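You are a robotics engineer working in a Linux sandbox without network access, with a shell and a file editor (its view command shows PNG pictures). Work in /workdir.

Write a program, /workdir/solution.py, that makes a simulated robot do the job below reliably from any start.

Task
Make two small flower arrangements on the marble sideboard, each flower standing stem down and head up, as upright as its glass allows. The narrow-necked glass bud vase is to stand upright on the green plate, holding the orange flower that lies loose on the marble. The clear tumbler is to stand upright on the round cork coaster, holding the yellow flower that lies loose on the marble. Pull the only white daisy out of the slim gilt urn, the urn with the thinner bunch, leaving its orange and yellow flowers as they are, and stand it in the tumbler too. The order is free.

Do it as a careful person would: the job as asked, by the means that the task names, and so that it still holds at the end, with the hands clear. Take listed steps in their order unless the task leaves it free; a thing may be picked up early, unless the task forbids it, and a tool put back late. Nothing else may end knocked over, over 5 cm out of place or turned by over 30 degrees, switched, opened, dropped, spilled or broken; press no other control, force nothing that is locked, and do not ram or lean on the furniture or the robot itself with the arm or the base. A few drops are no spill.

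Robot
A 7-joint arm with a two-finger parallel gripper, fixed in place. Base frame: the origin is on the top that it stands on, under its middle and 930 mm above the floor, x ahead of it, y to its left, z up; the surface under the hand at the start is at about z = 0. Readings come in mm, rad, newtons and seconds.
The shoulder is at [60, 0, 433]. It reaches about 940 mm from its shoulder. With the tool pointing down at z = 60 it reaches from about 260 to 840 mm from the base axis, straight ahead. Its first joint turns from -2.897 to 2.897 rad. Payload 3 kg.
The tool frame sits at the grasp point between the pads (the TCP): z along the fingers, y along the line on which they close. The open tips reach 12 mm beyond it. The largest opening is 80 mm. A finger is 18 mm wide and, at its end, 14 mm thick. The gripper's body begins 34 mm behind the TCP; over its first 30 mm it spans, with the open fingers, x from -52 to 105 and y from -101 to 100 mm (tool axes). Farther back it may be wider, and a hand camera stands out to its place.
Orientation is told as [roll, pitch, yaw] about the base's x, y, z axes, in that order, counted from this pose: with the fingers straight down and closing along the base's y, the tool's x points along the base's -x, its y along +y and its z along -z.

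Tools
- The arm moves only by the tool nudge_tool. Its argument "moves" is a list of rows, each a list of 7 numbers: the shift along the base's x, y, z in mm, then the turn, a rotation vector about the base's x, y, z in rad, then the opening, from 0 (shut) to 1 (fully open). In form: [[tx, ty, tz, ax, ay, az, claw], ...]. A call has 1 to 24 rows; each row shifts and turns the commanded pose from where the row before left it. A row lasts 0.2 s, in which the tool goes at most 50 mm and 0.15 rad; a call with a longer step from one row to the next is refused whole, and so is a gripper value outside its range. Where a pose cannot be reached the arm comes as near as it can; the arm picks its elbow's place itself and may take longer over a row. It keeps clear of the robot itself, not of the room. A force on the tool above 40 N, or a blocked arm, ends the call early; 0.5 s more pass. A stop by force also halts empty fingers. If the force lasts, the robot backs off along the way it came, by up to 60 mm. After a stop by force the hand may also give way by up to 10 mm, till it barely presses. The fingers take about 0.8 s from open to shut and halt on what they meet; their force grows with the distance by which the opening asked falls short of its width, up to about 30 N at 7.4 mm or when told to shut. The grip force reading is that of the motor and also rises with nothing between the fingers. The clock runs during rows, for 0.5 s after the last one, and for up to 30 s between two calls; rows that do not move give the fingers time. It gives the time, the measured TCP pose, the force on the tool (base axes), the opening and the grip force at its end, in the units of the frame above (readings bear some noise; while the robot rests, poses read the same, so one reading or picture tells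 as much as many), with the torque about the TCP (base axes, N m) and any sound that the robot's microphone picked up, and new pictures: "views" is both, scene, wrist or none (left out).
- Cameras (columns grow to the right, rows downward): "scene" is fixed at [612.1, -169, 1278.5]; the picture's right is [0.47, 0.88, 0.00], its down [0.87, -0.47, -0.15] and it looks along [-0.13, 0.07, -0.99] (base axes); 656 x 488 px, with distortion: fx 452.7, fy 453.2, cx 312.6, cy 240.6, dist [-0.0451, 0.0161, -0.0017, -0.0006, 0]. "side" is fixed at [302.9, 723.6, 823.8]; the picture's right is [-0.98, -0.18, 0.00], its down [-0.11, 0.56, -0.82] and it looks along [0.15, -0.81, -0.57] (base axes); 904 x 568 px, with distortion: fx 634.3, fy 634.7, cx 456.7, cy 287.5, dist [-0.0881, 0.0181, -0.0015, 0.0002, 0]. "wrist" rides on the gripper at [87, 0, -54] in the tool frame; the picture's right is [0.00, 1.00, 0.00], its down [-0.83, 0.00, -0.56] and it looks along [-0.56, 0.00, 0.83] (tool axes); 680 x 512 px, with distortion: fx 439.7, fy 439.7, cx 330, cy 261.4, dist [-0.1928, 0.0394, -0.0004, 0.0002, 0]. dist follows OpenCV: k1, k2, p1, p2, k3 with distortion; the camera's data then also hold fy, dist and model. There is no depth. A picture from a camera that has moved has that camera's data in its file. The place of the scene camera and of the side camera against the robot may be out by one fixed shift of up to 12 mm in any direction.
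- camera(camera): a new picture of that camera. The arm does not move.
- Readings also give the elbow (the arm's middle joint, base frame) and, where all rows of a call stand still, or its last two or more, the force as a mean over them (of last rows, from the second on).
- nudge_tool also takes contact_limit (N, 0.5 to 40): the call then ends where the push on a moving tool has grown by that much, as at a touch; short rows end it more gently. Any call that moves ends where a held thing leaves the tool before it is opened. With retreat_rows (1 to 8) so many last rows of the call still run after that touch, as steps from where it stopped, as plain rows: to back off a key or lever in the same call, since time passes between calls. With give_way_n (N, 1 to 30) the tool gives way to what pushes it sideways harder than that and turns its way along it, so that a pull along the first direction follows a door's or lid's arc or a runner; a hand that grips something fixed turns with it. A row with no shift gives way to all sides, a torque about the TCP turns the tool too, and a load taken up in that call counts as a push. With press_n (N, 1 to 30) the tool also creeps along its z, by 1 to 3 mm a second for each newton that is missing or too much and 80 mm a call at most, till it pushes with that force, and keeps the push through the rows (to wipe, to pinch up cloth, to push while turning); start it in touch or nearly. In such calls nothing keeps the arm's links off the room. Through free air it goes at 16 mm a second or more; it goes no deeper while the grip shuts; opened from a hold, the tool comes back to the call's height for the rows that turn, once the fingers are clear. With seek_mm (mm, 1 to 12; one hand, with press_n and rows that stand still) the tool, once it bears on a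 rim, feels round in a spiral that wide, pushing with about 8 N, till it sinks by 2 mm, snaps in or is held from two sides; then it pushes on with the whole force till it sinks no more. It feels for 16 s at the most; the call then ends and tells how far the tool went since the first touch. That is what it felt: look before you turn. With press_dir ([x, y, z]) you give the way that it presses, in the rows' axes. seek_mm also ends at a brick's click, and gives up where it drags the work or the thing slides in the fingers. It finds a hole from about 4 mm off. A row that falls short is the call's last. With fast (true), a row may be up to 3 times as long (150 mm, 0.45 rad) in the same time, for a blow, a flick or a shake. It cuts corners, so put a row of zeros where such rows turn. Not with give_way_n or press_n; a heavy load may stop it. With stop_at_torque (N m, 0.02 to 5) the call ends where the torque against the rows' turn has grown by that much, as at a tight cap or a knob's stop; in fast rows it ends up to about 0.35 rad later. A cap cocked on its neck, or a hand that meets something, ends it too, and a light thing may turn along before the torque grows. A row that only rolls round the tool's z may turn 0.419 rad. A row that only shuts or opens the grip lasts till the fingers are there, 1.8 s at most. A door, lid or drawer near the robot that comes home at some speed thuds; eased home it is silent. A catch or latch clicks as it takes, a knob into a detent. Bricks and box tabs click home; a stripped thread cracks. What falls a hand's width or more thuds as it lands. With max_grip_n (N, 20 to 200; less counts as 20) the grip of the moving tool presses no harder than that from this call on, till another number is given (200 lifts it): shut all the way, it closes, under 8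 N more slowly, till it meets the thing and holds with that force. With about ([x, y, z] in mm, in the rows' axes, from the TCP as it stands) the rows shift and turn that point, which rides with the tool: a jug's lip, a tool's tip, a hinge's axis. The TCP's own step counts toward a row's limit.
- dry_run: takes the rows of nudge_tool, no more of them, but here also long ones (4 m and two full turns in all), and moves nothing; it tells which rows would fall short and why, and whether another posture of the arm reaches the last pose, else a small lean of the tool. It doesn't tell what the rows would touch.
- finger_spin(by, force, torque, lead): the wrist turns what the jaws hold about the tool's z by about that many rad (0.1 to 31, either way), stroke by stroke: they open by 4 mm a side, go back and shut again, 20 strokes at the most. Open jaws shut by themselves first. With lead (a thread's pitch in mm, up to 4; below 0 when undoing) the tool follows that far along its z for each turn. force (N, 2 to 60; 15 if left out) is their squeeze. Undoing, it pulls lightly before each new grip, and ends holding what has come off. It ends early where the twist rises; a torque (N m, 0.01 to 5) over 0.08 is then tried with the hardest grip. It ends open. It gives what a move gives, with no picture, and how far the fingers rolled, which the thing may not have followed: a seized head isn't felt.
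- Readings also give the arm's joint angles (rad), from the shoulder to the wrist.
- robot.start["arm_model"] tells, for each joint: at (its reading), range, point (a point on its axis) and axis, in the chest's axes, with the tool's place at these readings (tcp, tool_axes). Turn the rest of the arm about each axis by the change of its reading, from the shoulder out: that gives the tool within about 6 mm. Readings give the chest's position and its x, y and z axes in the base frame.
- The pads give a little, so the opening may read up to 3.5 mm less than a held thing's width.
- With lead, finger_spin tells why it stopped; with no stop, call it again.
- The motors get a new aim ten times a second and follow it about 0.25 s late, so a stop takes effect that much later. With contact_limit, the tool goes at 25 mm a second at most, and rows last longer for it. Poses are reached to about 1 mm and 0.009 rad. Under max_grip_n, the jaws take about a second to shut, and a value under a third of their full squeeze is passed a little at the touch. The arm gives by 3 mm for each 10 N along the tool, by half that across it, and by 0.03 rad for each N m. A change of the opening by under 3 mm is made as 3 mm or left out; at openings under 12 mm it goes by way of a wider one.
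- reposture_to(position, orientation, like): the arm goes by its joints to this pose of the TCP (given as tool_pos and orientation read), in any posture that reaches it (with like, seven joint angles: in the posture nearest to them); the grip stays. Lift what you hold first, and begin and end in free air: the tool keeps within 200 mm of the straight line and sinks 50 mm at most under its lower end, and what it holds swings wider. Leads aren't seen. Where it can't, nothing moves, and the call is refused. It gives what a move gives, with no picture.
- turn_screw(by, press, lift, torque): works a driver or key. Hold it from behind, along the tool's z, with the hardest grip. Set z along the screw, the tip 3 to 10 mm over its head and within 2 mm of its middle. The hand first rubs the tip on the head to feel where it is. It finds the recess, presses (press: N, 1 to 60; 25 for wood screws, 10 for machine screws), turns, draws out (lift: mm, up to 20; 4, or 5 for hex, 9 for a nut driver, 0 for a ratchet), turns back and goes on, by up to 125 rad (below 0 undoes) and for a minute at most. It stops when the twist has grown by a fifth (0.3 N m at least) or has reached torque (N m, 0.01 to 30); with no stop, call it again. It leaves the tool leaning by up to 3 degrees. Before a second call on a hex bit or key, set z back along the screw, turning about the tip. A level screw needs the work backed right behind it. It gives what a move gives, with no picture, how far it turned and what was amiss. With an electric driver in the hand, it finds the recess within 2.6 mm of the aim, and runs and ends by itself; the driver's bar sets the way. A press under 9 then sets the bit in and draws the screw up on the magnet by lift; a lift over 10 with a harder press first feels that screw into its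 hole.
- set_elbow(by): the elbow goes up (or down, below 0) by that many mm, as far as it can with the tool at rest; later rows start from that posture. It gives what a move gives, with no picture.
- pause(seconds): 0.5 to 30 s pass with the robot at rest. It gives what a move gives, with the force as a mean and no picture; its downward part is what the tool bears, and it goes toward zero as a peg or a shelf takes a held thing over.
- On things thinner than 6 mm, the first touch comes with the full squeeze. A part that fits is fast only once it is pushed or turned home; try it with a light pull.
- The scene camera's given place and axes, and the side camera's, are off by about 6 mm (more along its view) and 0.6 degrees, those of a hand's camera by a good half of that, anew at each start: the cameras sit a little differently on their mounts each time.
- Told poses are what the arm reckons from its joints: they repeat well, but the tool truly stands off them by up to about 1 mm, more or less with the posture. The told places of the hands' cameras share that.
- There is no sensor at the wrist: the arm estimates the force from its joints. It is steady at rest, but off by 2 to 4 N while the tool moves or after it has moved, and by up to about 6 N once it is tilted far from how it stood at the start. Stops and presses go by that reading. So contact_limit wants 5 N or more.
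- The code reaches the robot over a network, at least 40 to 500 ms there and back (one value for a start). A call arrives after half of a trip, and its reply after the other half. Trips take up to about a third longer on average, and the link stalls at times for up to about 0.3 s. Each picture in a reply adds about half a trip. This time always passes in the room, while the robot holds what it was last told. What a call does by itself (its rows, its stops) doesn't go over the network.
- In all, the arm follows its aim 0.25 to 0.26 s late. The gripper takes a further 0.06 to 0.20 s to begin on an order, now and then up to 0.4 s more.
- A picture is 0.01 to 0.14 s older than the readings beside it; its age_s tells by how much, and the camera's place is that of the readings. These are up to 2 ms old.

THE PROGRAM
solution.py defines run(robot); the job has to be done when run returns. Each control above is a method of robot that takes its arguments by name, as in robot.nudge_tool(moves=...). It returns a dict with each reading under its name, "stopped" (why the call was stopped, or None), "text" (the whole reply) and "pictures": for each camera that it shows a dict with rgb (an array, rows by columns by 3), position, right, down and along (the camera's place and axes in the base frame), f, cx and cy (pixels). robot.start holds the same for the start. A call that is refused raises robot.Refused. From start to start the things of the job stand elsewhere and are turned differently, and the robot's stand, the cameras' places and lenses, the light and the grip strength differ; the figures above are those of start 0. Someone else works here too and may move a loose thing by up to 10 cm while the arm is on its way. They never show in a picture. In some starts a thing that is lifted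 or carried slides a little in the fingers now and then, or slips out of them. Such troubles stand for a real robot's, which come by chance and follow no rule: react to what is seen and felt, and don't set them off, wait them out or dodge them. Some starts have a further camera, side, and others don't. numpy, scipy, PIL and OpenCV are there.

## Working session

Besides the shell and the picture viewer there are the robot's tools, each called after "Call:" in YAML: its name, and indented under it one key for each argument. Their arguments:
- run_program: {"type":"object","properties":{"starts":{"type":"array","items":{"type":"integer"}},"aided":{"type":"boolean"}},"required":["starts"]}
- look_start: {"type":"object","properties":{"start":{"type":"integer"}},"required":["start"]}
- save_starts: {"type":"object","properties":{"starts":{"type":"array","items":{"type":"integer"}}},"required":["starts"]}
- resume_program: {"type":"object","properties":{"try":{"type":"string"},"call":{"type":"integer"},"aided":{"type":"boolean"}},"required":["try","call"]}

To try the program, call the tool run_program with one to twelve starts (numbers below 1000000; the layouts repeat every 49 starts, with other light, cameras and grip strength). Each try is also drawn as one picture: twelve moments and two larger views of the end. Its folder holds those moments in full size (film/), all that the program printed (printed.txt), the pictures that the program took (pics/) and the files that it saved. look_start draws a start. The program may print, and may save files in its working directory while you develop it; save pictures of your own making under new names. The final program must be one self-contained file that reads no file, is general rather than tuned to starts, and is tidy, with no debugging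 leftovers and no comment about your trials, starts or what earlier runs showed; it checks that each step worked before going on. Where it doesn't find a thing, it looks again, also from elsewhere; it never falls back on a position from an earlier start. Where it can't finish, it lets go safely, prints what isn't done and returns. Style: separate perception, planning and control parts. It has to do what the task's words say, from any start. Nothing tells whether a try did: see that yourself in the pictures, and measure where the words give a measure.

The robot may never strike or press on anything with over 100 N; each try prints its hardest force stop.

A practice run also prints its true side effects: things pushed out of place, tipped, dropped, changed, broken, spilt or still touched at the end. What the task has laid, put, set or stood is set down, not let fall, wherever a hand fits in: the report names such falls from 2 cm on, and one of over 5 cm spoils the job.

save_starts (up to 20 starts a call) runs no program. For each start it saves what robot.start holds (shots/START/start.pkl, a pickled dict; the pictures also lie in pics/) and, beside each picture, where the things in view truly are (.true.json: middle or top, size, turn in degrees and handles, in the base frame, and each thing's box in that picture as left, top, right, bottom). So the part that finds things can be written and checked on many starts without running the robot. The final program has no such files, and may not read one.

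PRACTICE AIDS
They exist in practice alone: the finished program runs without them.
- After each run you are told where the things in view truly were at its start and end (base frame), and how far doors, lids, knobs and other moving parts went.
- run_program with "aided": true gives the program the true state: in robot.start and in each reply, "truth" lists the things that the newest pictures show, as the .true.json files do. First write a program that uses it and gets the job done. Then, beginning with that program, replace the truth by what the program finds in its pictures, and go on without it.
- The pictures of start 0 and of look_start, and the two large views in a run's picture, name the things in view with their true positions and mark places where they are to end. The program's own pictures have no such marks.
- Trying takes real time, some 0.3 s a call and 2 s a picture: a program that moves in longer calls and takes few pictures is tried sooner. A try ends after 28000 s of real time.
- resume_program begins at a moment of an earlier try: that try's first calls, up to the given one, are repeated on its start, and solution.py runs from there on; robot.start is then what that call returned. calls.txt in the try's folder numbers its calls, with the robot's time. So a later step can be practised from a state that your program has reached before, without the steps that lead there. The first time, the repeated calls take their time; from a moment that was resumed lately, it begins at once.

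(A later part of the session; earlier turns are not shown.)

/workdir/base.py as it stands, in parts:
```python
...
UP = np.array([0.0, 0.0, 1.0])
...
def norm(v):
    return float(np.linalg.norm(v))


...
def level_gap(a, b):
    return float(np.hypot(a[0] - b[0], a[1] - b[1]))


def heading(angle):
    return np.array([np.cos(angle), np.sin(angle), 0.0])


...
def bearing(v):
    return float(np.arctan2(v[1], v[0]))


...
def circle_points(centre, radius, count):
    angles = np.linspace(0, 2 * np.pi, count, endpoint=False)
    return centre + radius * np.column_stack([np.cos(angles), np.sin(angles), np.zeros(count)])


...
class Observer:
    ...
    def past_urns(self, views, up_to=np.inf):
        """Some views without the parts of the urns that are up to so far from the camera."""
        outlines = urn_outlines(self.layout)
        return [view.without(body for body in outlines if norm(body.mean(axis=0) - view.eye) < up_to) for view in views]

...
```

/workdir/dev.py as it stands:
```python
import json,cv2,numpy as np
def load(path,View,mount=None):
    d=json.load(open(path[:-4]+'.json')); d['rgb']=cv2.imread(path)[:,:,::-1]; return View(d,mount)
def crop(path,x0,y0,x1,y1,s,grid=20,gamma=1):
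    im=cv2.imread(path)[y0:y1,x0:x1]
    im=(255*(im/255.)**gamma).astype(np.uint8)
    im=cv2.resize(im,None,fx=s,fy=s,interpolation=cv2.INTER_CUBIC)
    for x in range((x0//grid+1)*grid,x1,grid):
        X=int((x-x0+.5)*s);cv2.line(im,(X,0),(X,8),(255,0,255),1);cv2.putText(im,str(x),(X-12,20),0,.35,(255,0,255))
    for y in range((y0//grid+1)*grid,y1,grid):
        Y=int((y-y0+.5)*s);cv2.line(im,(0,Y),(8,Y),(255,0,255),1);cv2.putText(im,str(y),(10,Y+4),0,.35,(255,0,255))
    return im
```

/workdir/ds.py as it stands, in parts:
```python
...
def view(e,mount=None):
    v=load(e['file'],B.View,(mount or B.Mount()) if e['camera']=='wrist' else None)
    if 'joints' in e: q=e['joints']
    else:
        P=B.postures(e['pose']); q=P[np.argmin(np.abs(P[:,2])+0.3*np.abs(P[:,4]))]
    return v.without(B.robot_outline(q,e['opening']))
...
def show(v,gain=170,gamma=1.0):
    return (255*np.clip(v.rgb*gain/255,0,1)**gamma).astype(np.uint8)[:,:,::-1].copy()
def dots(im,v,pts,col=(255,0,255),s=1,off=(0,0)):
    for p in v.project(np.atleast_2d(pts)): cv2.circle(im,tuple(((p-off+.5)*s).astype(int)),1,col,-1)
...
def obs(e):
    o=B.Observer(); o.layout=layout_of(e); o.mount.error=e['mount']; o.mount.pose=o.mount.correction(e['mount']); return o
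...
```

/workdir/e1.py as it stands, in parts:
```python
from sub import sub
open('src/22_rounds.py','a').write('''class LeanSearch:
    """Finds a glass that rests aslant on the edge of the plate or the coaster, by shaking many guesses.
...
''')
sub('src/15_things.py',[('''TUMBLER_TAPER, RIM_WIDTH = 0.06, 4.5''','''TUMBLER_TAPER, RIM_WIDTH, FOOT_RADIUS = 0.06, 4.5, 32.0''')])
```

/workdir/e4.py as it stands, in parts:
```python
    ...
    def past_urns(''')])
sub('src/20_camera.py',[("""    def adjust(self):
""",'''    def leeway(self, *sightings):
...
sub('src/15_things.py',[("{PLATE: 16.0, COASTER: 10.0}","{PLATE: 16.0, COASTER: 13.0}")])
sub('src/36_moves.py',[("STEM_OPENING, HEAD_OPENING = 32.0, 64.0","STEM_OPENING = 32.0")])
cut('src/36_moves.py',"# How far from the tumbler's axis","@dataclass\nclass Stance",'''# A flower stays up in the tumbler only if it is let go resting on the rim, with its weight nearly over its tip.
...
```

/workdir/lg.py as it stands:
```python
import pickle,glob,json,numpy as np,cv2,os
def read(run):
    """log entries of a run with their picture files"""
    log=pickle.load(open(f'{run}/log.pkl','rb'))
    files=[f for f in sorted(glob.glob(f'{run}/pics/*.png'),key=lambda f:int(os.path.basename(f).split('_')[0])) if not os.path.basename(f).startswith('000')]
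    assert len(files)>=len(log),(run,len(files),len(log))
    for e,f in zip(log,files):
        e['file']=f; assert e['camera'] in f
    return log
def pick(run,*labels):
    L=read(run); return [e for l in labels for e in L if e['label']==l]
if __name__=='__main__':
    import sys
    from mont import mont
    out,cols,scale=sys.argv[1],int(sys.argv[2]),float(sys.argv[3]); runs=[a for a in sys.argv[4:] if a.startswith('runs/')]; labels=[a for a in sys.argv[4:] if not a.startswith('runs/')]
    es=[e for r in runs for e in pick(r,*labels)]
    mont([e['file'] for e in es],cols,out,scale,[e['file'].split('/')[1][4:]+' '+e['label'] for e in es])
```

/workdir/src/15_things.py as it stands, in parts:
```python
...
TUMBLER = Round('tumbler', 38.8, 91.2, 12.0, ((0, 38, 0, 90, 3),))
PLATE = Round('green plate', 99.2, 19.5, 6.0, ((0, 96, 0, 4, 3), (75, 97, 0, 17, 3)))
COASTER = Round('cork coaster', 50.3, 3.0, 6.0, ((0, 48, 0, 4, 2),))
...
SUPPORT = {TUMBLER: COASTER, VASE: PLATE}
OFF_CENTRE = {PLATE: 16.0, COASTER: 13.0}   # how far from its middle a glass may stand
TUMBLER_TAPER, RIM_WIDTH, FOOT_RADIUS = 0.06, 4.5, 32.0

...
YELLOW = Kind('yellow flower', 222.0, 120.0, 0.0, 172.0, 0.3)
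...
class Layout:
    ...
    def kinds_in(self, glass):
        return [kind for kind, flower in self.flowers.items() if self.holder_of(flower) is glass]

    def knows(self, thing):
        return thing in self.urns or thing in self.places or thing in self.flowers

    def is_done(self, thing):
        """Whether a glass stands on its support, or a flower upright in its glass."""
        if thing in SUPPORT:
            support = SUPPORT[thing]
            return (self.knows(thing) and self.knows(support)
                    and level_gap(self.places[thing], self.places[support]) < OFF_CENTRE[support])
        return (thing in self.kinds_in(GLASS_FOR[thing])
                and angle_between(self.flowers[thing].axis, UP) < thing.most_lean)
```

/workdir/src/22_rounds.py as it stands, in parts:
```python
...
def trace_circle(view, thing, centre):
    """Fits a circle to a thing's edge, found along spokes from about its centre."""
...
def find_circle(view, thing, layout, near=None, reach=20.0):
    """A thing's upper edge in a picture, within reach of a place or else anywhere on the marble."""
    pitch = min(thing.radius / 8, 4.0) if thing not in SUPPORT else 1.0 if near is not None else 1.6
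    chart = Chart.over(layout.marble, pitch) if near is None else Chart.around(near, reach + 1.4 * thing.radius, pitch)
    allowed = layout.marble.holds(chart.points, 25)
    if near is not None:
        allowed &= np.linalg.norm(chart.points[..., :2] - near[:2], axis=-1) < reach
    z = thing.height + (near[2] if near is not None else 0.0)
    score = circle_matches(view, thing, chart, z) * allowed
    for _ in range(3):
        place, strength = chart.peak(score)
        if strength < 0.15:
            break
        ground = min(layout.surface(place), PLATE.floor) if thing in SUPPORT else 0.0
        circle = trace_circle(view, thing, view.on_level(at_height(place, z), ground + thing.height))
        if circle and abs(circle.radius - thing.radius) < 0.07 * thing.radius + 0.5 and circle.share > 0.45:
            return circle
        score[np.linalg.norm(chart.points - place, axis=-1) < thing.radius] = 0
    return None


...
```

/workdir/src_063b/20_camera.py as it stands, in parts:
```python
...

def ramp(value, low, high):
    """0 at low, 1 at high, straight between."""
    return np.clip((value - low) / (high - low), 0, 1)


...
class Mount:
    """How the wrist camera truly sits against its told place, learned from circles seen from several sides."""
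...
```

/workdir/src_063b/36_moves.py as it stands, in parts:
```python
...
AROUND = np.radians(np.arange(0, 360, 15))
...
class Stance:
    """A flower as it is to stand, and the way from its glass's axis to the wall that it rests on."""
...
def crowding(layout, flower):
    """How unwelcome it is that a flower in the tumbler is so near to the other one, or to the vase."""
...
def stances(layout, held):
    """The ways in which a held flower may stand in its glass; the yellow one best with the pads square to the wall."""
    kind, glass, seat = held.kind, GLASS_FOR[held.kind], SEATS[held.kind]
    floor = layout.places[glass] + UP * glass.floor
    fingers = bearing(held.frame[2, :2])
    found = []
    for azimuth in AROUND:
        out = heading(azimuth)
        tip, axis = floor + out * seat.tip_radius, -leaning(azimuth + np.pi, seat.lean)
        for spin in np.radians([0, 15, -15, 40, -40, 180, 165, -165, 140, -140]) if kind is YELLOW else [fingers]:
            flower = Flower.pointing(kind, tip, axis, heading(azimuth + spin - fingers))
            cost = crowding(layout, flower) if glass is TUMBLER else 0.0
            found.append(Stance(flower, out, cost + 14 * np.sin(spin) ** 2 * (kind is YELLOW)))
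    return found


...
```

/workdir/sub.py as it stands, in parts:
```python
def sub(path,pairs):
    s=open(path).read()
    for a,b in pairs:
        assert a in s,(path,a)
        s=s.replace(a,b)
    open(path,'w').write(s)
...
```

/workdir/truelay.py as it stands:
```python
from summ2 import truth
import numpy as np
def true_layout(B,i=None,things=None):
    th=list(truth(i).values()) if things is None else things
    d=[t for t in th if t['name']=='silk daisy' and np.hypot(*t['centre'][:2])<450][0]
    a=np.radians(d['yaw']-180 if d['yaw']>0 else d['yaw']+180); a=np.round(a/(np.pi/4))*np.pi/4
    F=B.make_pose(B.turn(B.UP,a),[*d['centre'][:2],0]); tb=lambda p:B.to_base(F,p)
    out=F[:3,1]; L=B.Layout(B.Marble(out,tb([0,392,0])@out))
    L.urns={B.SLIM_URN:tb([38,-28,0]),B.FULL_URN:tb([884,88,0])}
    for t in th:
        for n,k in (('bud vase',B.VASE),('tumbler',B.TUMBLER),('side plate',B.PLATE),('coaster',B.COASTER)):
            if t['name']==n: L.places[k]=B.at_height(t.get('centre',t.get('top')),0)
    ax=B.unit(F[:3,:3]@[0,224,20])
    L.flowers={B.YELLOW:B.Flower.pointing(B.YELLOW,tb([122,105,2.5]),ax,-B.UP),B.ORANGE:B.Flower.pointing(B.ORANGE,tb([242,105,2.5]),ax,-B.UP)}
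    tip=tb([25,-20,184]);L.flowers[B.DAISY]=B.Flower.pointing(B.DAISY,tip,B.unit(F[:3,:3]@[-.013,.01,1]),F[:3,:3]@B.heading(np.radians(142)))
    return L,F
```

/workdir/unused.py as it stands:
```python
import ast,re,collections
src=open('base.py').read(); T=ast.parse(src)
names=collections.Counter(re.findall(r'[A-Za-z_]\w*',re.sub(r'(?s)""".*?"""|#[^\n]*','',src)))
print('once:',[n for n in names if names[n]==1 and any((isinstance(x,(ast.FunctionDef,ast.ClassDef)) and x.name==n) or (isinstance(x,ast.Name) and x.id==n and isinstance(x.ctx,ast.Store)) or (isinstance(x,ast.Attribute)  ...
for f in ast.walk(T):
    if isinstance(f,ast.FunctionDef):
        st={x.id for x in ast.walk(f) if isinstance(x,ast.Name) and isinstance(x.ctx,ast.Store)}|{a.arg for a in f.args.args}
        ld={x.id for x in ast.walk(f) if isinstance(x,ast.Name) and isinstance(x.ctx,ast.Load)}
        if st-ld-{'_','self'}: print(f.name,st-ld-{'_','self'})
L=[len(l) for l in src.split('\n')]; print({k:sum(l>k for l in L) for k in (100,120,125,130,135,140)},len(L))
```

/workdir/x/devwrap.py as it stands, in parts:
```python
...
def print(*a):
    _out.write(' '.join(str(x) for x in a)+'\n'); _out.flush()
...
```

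```bash
cd /workdir && cut -c1-200 runs/063_start153/dev.txt | sed -n 1,120p | grep -v "^   \[.*look<" 
```

```text
   [0 __init__<__init__] t 1 open 80.0
search  t 1 cpu 1 mount [0. 0. 0. 0. 0. 0.]
   [1 surveys<search] t 11 open 80.0
   [2 surveys<search] t 12 open 80.0
   [3 surveys<search] t 14 open 80.0
      spot green plate False [816.1 103.1   0. ] err [-0.9  8.1]
      spot cork coaster True [659.  -93.4   0. ] err [1.  8.6]
      spot bud vase False [584.5  83.3  -0. ] err [-2.5  7.3]
      spot tumbler False [ 775.4 -181.3    0. ] err [-1.6  4.7]
      match white daisy slim urn 3 0.27 0.70 tilt 0.9 tip [-4.1 21.6  0. ] true tilt 1 off [ 25.4  -0.9 -20.5]
      match yellow flower tumbler 3 0.30 0.00 tilt 32.0 tip [27.1  9.8  0. ] 
      match orange flower bud vase 3 0.15 0.00 tilt 12.8 tip [23.2  9.3  0. ] 
      match orange flower None 3 0.46 0.52 tilt 84.8 tip [473.8 -72.9   2.5] true tilt 85 off [-5.6  7.1 -0.2]
      match yellow flower None 3 0.42 0.42 tilt 84.8 tip [353.3 -72.5   2.5] true tilt 85 off [-6.9  7.5 -0.2]
pick_glass tumbler t 14 cpu 5 mount [0. 0. 0. 0. 0. 0.]
      spot cork coaster True [659.6 -98.5   0. ] err [1.6 3.5]
      spot tumbler True [ 778.4 -184.6    0. ] err [1.4 1.4]
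      spot tumbler True [ 776.6 -186.     0. ] err [-0.4  0. ]
   [7 pick_glass] t 39 open 36.0
      spot tumbler False [ 776.6 -186.     0. ] err [-0.4  0. ]
Setback: the tumbler has moved.
pick_glass tumbler t 40 cpu 6 mount [-1.3  1.9 -0.2 -0.1  0.1 -0. ]
      spot cork coaster True [ 657.8 -101.6    0. ] err [-0.2  0.4]
      spot tumbler True [ 776.6 -186.     0. ] err [-0.4  0. ]
      spot tumbler True [ 776.6 -186.     0. ] err [-0.4  0. ]
   [11 pick_glass] t 56 open 36.0
      spot tumbler False [ 776.6 -186.     0. ] err [-0.4  0. ]
Setback: the tumbler has moved.
pick_glass tumbler t 57 cpu 7 mount [-1.2  1.8 -0.2 -0.2  0.1 -0. ]
      spot cork coaster True [ 657.6 -102.3    0. ] err [-0.4 -0.3]
      spot tumbler True [ 776.7 -185.9    0. ] err [-0.3  0.1]
      spot tumbler True [ 776.7 -186.     0. ] err [-0.3  0. ]
   [15 pick_glass] t 74 open 36.0
      spot tumbler False [ 776.7 -186.     0. ] err [-0.3  0. ]
Setback: the tumbler has moved.
pick_glass tumbler t 75 cpu 8 mount [-1.2  1.7 -0.2 -0.2  0.1 -0. ]
      spot cork coaster True [ 657.5 -102.3    0. ] err [-0.5 -0.3]
      spot tumbler True [ 776.6 -186.     0. ] err [-0.4  0. ]
      spot tumbler True [ 776.5 -186.     0. ] err [-0.5  0. ]
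   [19 pick_glass] t 91 open 36.0
      spot tumbler False [ 776.5 -186.     0. ] err [-0.5  0. ]
Setback: the tumbler has moved.
pick_glass tumbler t 92 cpu 10 mount [-1.1  1.7 -0.2 -0.2  0.1  0. ]
      spot cork coaster True [ 657.6 -102.2    0. ] err [-0.4 -0.2]
      spot tumbler True [ 776.5 -186.     0. ] err [-0.5  0. ]
      spot tumbler True [ 776.6 -186.     0. ] err [-0.4 -0. ]
   [23 pick_glass] t 109 open 36.0
      spot tumbler False [ 776.6 -186.     0. ] err [-0.4 -0. ]
Setback: the tumbler has moved.
pick_glass bud vase t 110 cpu 11 mount [-1.1  1.7 -0.2 -0.2  0.1  0. ]
      spot green plate True [816.4  95.3   0. ] err [-0.6  0.3]
      spot bud vase True [586.3  76.4  -0. ] err [-0.7  0.4]
      spot bud vase True [586.4  76.2  -0. ] err [-0.6  0.2]
   [27 pick_glass] t 127 open 64.0
      spot bud vase True [586.3  76.6  -0. ] err [-0.7  0.6]
   [28 pick_glass] t 130 open 64.0
      spot bud vase True [586.1  76.6  -0. ] err [-0.9  0.6]
place_glass bud vase t 135 cpu 11 mount [-1.8 -0.5  9.5 -0.4  0.3  0. ]
   [29 place_glass] t 140 open 19.2
      true in hand [-13.3  -0.2  56.1] tilt 0
      lies_still True
      touch True short 14.8 stopped in row 17: the force on the tool changed by as much as was asked; the commanded pose now lies on the row's line, as far along as the tool got [-1.2, 0.1, 0.6]
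   [30 lower_glass<place_glass] t 148 open 64.0
      spot bud vase True [815.5  95.5   6. ] err [-0.5  2.5]
pick_glass tumbler t 148 cpu 12 mount [-1.8 -0.5  9.5 -0.4  0.3  0. ]
      spot cork coaster True [ 657.5 -102.     0. ] err [-0.5 -0. ]
      spot tumbler True [ 776.6 -186.1    0. ] err [-0.4 -0.1]
      spot tumbler True [ 776.5 -185.9    0. ] err [-0.5  0.1]
   [34 pick_glass] t 164 open 36.0
      spot tumbler True [ 776.2 -186.1    0. ] err [-0.8 -0.1]
   [35 pick_glass] t 168 open 36.0
      spot tumbler True [ 776. -186.    0.] err [-1. -0.]
place_glass tumbler t 172 cpu 13 mount [-2.  -0.9 12.6 -0.4  0.3  0. ]
   [36 place_glass] t 176 open 5.0
      true in hand [-9.  35.7 37. ] tilt 0
      lies_still True
      touch True short 13.6 stopped in row 17: the force on the tool changed by as much as was asked; the commanded pose now lies on the row's line, as far along as the tool got [-0.6, 2.4, -0.7]
   [37 lower_glass<place_glass] t 184 open 36.0
      spot tumbler True [ 656.2 -100.8    6. ] err [-0.8  0.2]
inspect tumbler t 184 cpu 13 mount [-2.  -0.9 12.6 -0.4  0.3  0. ]
      spot tumbler True [ 656.4 -100.7    6. ] err [-0.6  0.3]
      spot tumbler True [ 656.5 -100.7    6. ] err [-0.5  0.3]
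      spot cork coaster True [ 657.2 -102.     0. ] err [-0.8 -0. ]
      spot cork coaster True [ 657.3 -101.9    0. ] err [-0.7  0.1]
pick_flower white daisy t 196 cpu 13 mount [-2.  -0.9 12.8 -0.4  0.3 -0. ]
      match white daisy slim urn 2 0.68 0.90 tilt 0.9 tip [-9.   2.9  0. ] true tilt 1 off [ 20.9 -19.  -20.5]
   [42 pick_flower] t 216 open 32.0
      shows_flower True
      match white daisy slim urn 3 0.44 0.82 tilt 0.9 tip [-8.9  3.   0. ] true tilt 1 off [ 20.9 -18.9 -20.5]
   [43 pick_flower] t 222 open 2.3
insert_flower white daisy t 228 cpu 16 mount [-2.  -0.9 12.8 -0.4  0.3 -0. ]
   [44 follow_flower<approach_glass] t 229 open 2.3
      track [0. 0. 0. 0. 0.] 0.20 tilt 0.3 true tilt 1 off [ 20.3 -18.2 -21.3]
      spot tumbler True [ 656.7 -100.6    6. ] err [-0.3  0.4]
```

```bash
cd /workdir && cat > t79.py <<'E'
import lg,numpy as np,pickle,sys,time
from ds import *
L=lg.read('runs/063_start153'); ims=[]
for k in (7,11,15,19,23,34):
    e=L[k]; o=obs(e); v=view(e,o.mount); place=o.layout.places[B.TUMBLER]
    before=B.norm(place+B.UP*91-v.eye); w=o.past_urns([v],before)[0]
    im=show(v); im[w.open<.5]//=2; dots(im,v,B.circle_points(place+B.UP*B.TUMBLER.height,B.TUMBLER.radius,36))
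    print(k,e['mount']*[1,1,1,57,57,57],B.trace_circle(w,B.TUMBLER,place+B.UP*B.TUMBLER.height),B.find_circle(w,B.TUMBLER,o.layout,place,30))
    ims.append(im)
cv2.imwrite('m.png',np.vstack([np.hstack(ims[:3]),np.hstack(ims[3:])]))
E
python3 t79.py
```

```text
7 [-1.3  1.9 -0.2 -0.1  0.1 -0. ] Circle(centre=array([ 780.3, -183.4,   91.2]), radius=np.float64(42.406049201262064), share=np.float64(0.6944444444444444)) None
11 [-1.2  1.8 -0.2 -0.2  0.1 -0. ] Circle(centre=array([ 772.4, -188.5,   91.2]), radius=np.float64(42.39134251215099), share=np.float64(0.7083333333333334)) None
15 [-1.2  1.7 -0.2 -0.2  0.1 -0. ] Circle(centre=array([ 778.1, -190.7,   91.2]), radius=np.float64(42.605828937333314), share=np.float64(0.7361111111111112)) None
19 [-1.1  1.7 -0.2 -0.2  0.1  0. ] Circle(centre=array([ 776.5, -181.1,   91.2]), radius=np.float64(42.44932837702381), share=np.float64(0.6666666666666666)) None
23 [-1.1  1.7 -0.2 -0.2  0.1  0. ] Circle(centre=array([ 781.9, -188.2,   91.2]), radius=np.float64(43.2935948429286), share=np.float64(0.7638888888888888)) None
34 [-1.7 -0.5  9.5 -0.4  0.3  0. ] Circle(centre=array([ 775.2, -186.7,   91.2]), radius=np.float64(39.996161851953126), share=np.float64(0.8888888888888888)) Circle(centre=array([ 775.2, -186.7,   91.2]), radius=np.float64(39.99492786052389), share=np.float64(0.8888888888888888))
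```

View /workdir/m.png

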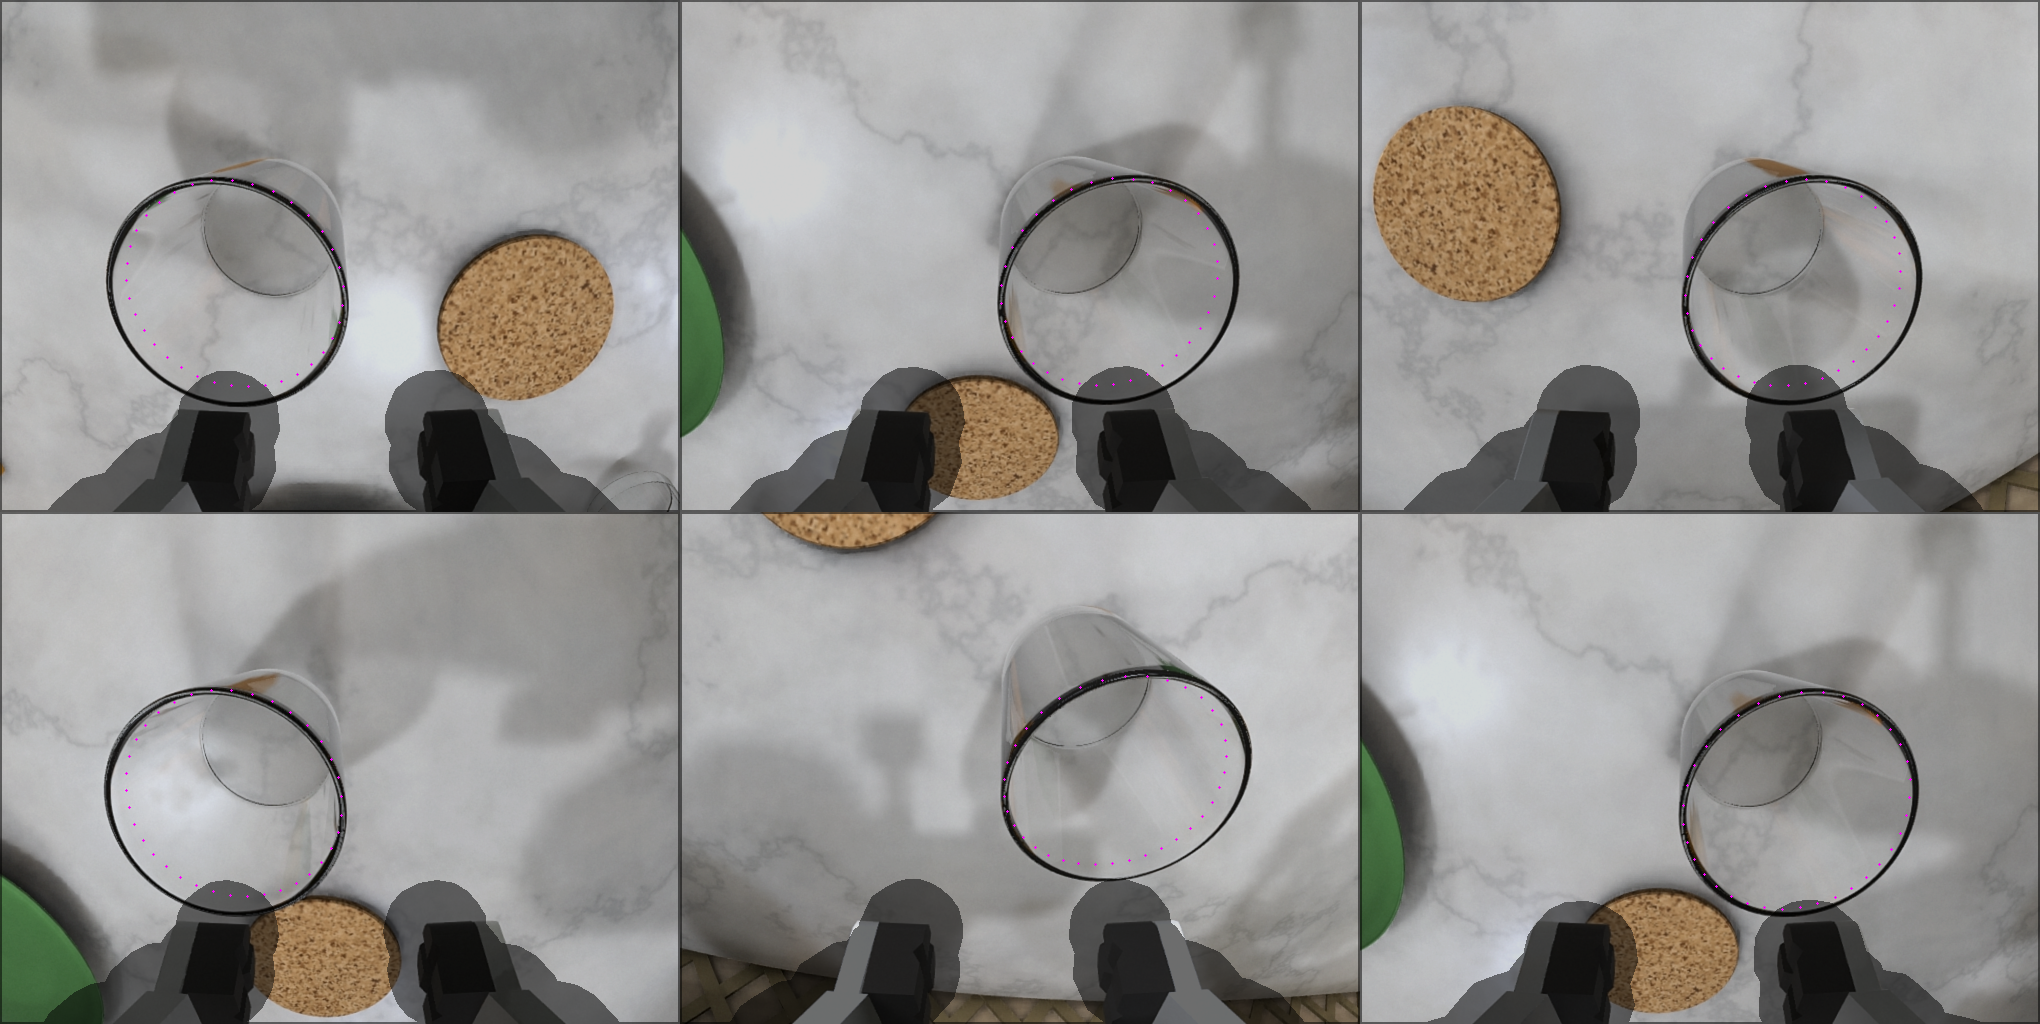

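```bash
cd /workdir && python3 - <<'E'
from sub import sub
sub('src/22_rounds.py',[("""        if circle and abs(circle.radius - thing.radius) < 0.07 * thing.radius + 0.5 and circle.share > 0.45:
""","""        slack = 0.5 + thing.radius * max(0.07, 0.02 + MOUNT_PLAY / norm(place + UP * z - view.eye))
        if circle and abs(circle.radius - thing.radius) < slack and circle.share > 0.45:
""")])
sub('src/20_camera.py',[("""def ramp(value, low, high):""","""MOUNT_PLAY = 16.0   # how much nearer or farther than told the wrist camera may be


def ramp(value, low, high):""")])
sub('src/15_things.py',[("""OFF_CENTRE = {PLATE: 16.0, COASTER: 13.0}   # how far from its middle a glass may stand
""","""OFF_CENTRE = {PLATE: 16.0, COASTER: 10.0}   # how far from its middle an empty glass may stand
NUDGES = 8.0                                # and how much farther one that flowers have been put in
"""),
("""            support = SUPPORT[thing]
            return (self.knows(thing) and self.knows(support)
                    and level_gap(self.places[thing], self.places[support]) < OFF_CENTRE[support])
""","""            support = SUPPORT[thing]
            most = OFF_CENTRE[support] + NUDGES * bool(self.kinds_in(thing))
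            return self.knows(thing) and self.knows(support) and level_gap(self.places[thing], self.places[support]) < most
""")])
sub('src/36_moves.py',[("""    fingers = bearing(held.frame[2, :2])
    found = []
    for azimuth in AROUND:
        out = heading(azimuth)
""","""    fingers, off_centre = bearing(held.frame[2, :2]), floor - layout.places.get(SUPPORT[glass], floor)
    found = []
    for azimuth in AROUND:
        out = heading(azimuth)
        nudging = max(off_centre @ out - 3.0, 0.0) / 3
"""),("""            cost = crowding(layout, flower) if glass is TUMBLER else 0.0
            found.append(Stance(flower, out, cost + 14 * np.sin(spin) ** 2 * (kind is YELLOW)))
""","""            cost = crowding(layout, flower) if glass is TUMBLER else 0.0
            found.append(Stance(flower, out, cost + (14 * np.sin(spin) ** 2 + nudging) * (kind is YELLOW)))
""")])
E
./build.sh; python3 unused.py; cat > t80.py <<'E'
import lg,numpy as np,pickle,sys,time,glob
from ds import *
N={B.VASE:'bud vase',B.TUMBLER:'tumbler'}; res=[]
for r in sorted(glob.glob('runs/063_start*')+glob.glob('runs/054_start*')):
    L=lg.read(r)
    for e in L:
        if not (e['label'].endswith(' pick_glass') or 'lower_glass' in e['label']): continue
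        g=B.VASE if e['opening']>50 and e['opening']<70 else B.TUMBLER
        th=[t for t in e['things'] if t['name']==N[g] and 'centre' in t]
        if not th or g.name not in e['places']: continue
        out=[]
        for play,zero in ((0,0),(16,0),(0,1),(16,1)):
            B.MOUNT_PLAY=play; o=obs(e); v=view(e,B.Mount() if zero else o.mount); place=o.layout.places[g]
            c=B.find_circle(v,g,o.layout,place,30); out.append(None if c is None else round(B.level_gap(c.centre,np.array(th[0]['centre'],float)),1))
        res.append(out)
        if out[0]!=out[1] or out[2]!=out[3] or None in out: print(r[5:],e['label'],g.name,*out,round(B.norm(place+B.UP*g.height-v.eye)))
print(len(res))
E
time python3 t80.py
```

```text
once: ['numpy']
{100: 265, 120: 1, 125: 0, 130: 0, 135: 0, 140: 0} 2742
063_start146 7 pick_glass tumbler None None None None 158
063_start153 7 pick_glass tumbler None 5.3 None 1.7 154
063_start153 11 pick_glass tumbler None 5.4 None 4.7 154
063_start153 15 pick_glass tumbler None 5.0 None 4.4 155
063_start153 19 pick_glass tumbler None 5.9 None 2.7 155
063_start153 23 pick_glass tumbler None 5.3 None 4.7 151
063_start153 28 pick_glass bud vase 1.4 1.4 None None 102
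063_start153 34 pick_glass tumbler 2.0 2.0 None 4.6 155
063_start153 35 pick_glass tumbler 2.7 2.7 None 8.5 125
063_start153 37 lower_glass<place_glass tumbler 0.8 0.8 None 5.2 154
063_start154 7 pick_glass tumbler None None None None 156
063_start157 8 pick_glass tumbler None None None None 129
150
real	0m32.144s
user	0m31.423s
sys	0m0.744s
```

```bash
cd /workdir && python3 - <<'E'
from sub import sub
sub('src/15_things.py',[("""            support = SUPPORT[thing]
            most = OFF_CENTRE[support] + NUDGES * bool(self.kinds_in(thing))
            return self.knows(thing) and self.knows(support) and level_gap(self.places[thing], self.places[support]) < most
""","""            support, leeway = SUPPORT[thing], NUDGES * bool(self.kinds_in(thing))
            return (self.knows(thing) and self.knows(support)
                    and level_gap(self.places[thing], self.places[support]) < OFF_CENTRE[support] + leeway)
""")])
E
./build.sh; python3 unused.py; cat build.sh
```

```text
once: ['numpy']
{100: 265, 120: 0, 125: 0, 130: 0, 135: 0, 140: 0} 2742
#!/bin/sh
cd /workdir; cat src/[0-9]*.py > base.py
if [ "$1" = final ]; then cp base.py solution.py; else cat base.py x/devwrap.py $1 > solution.py; fi
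python3 -c "import ast;ast.parse(open('solution.py').read())"
```

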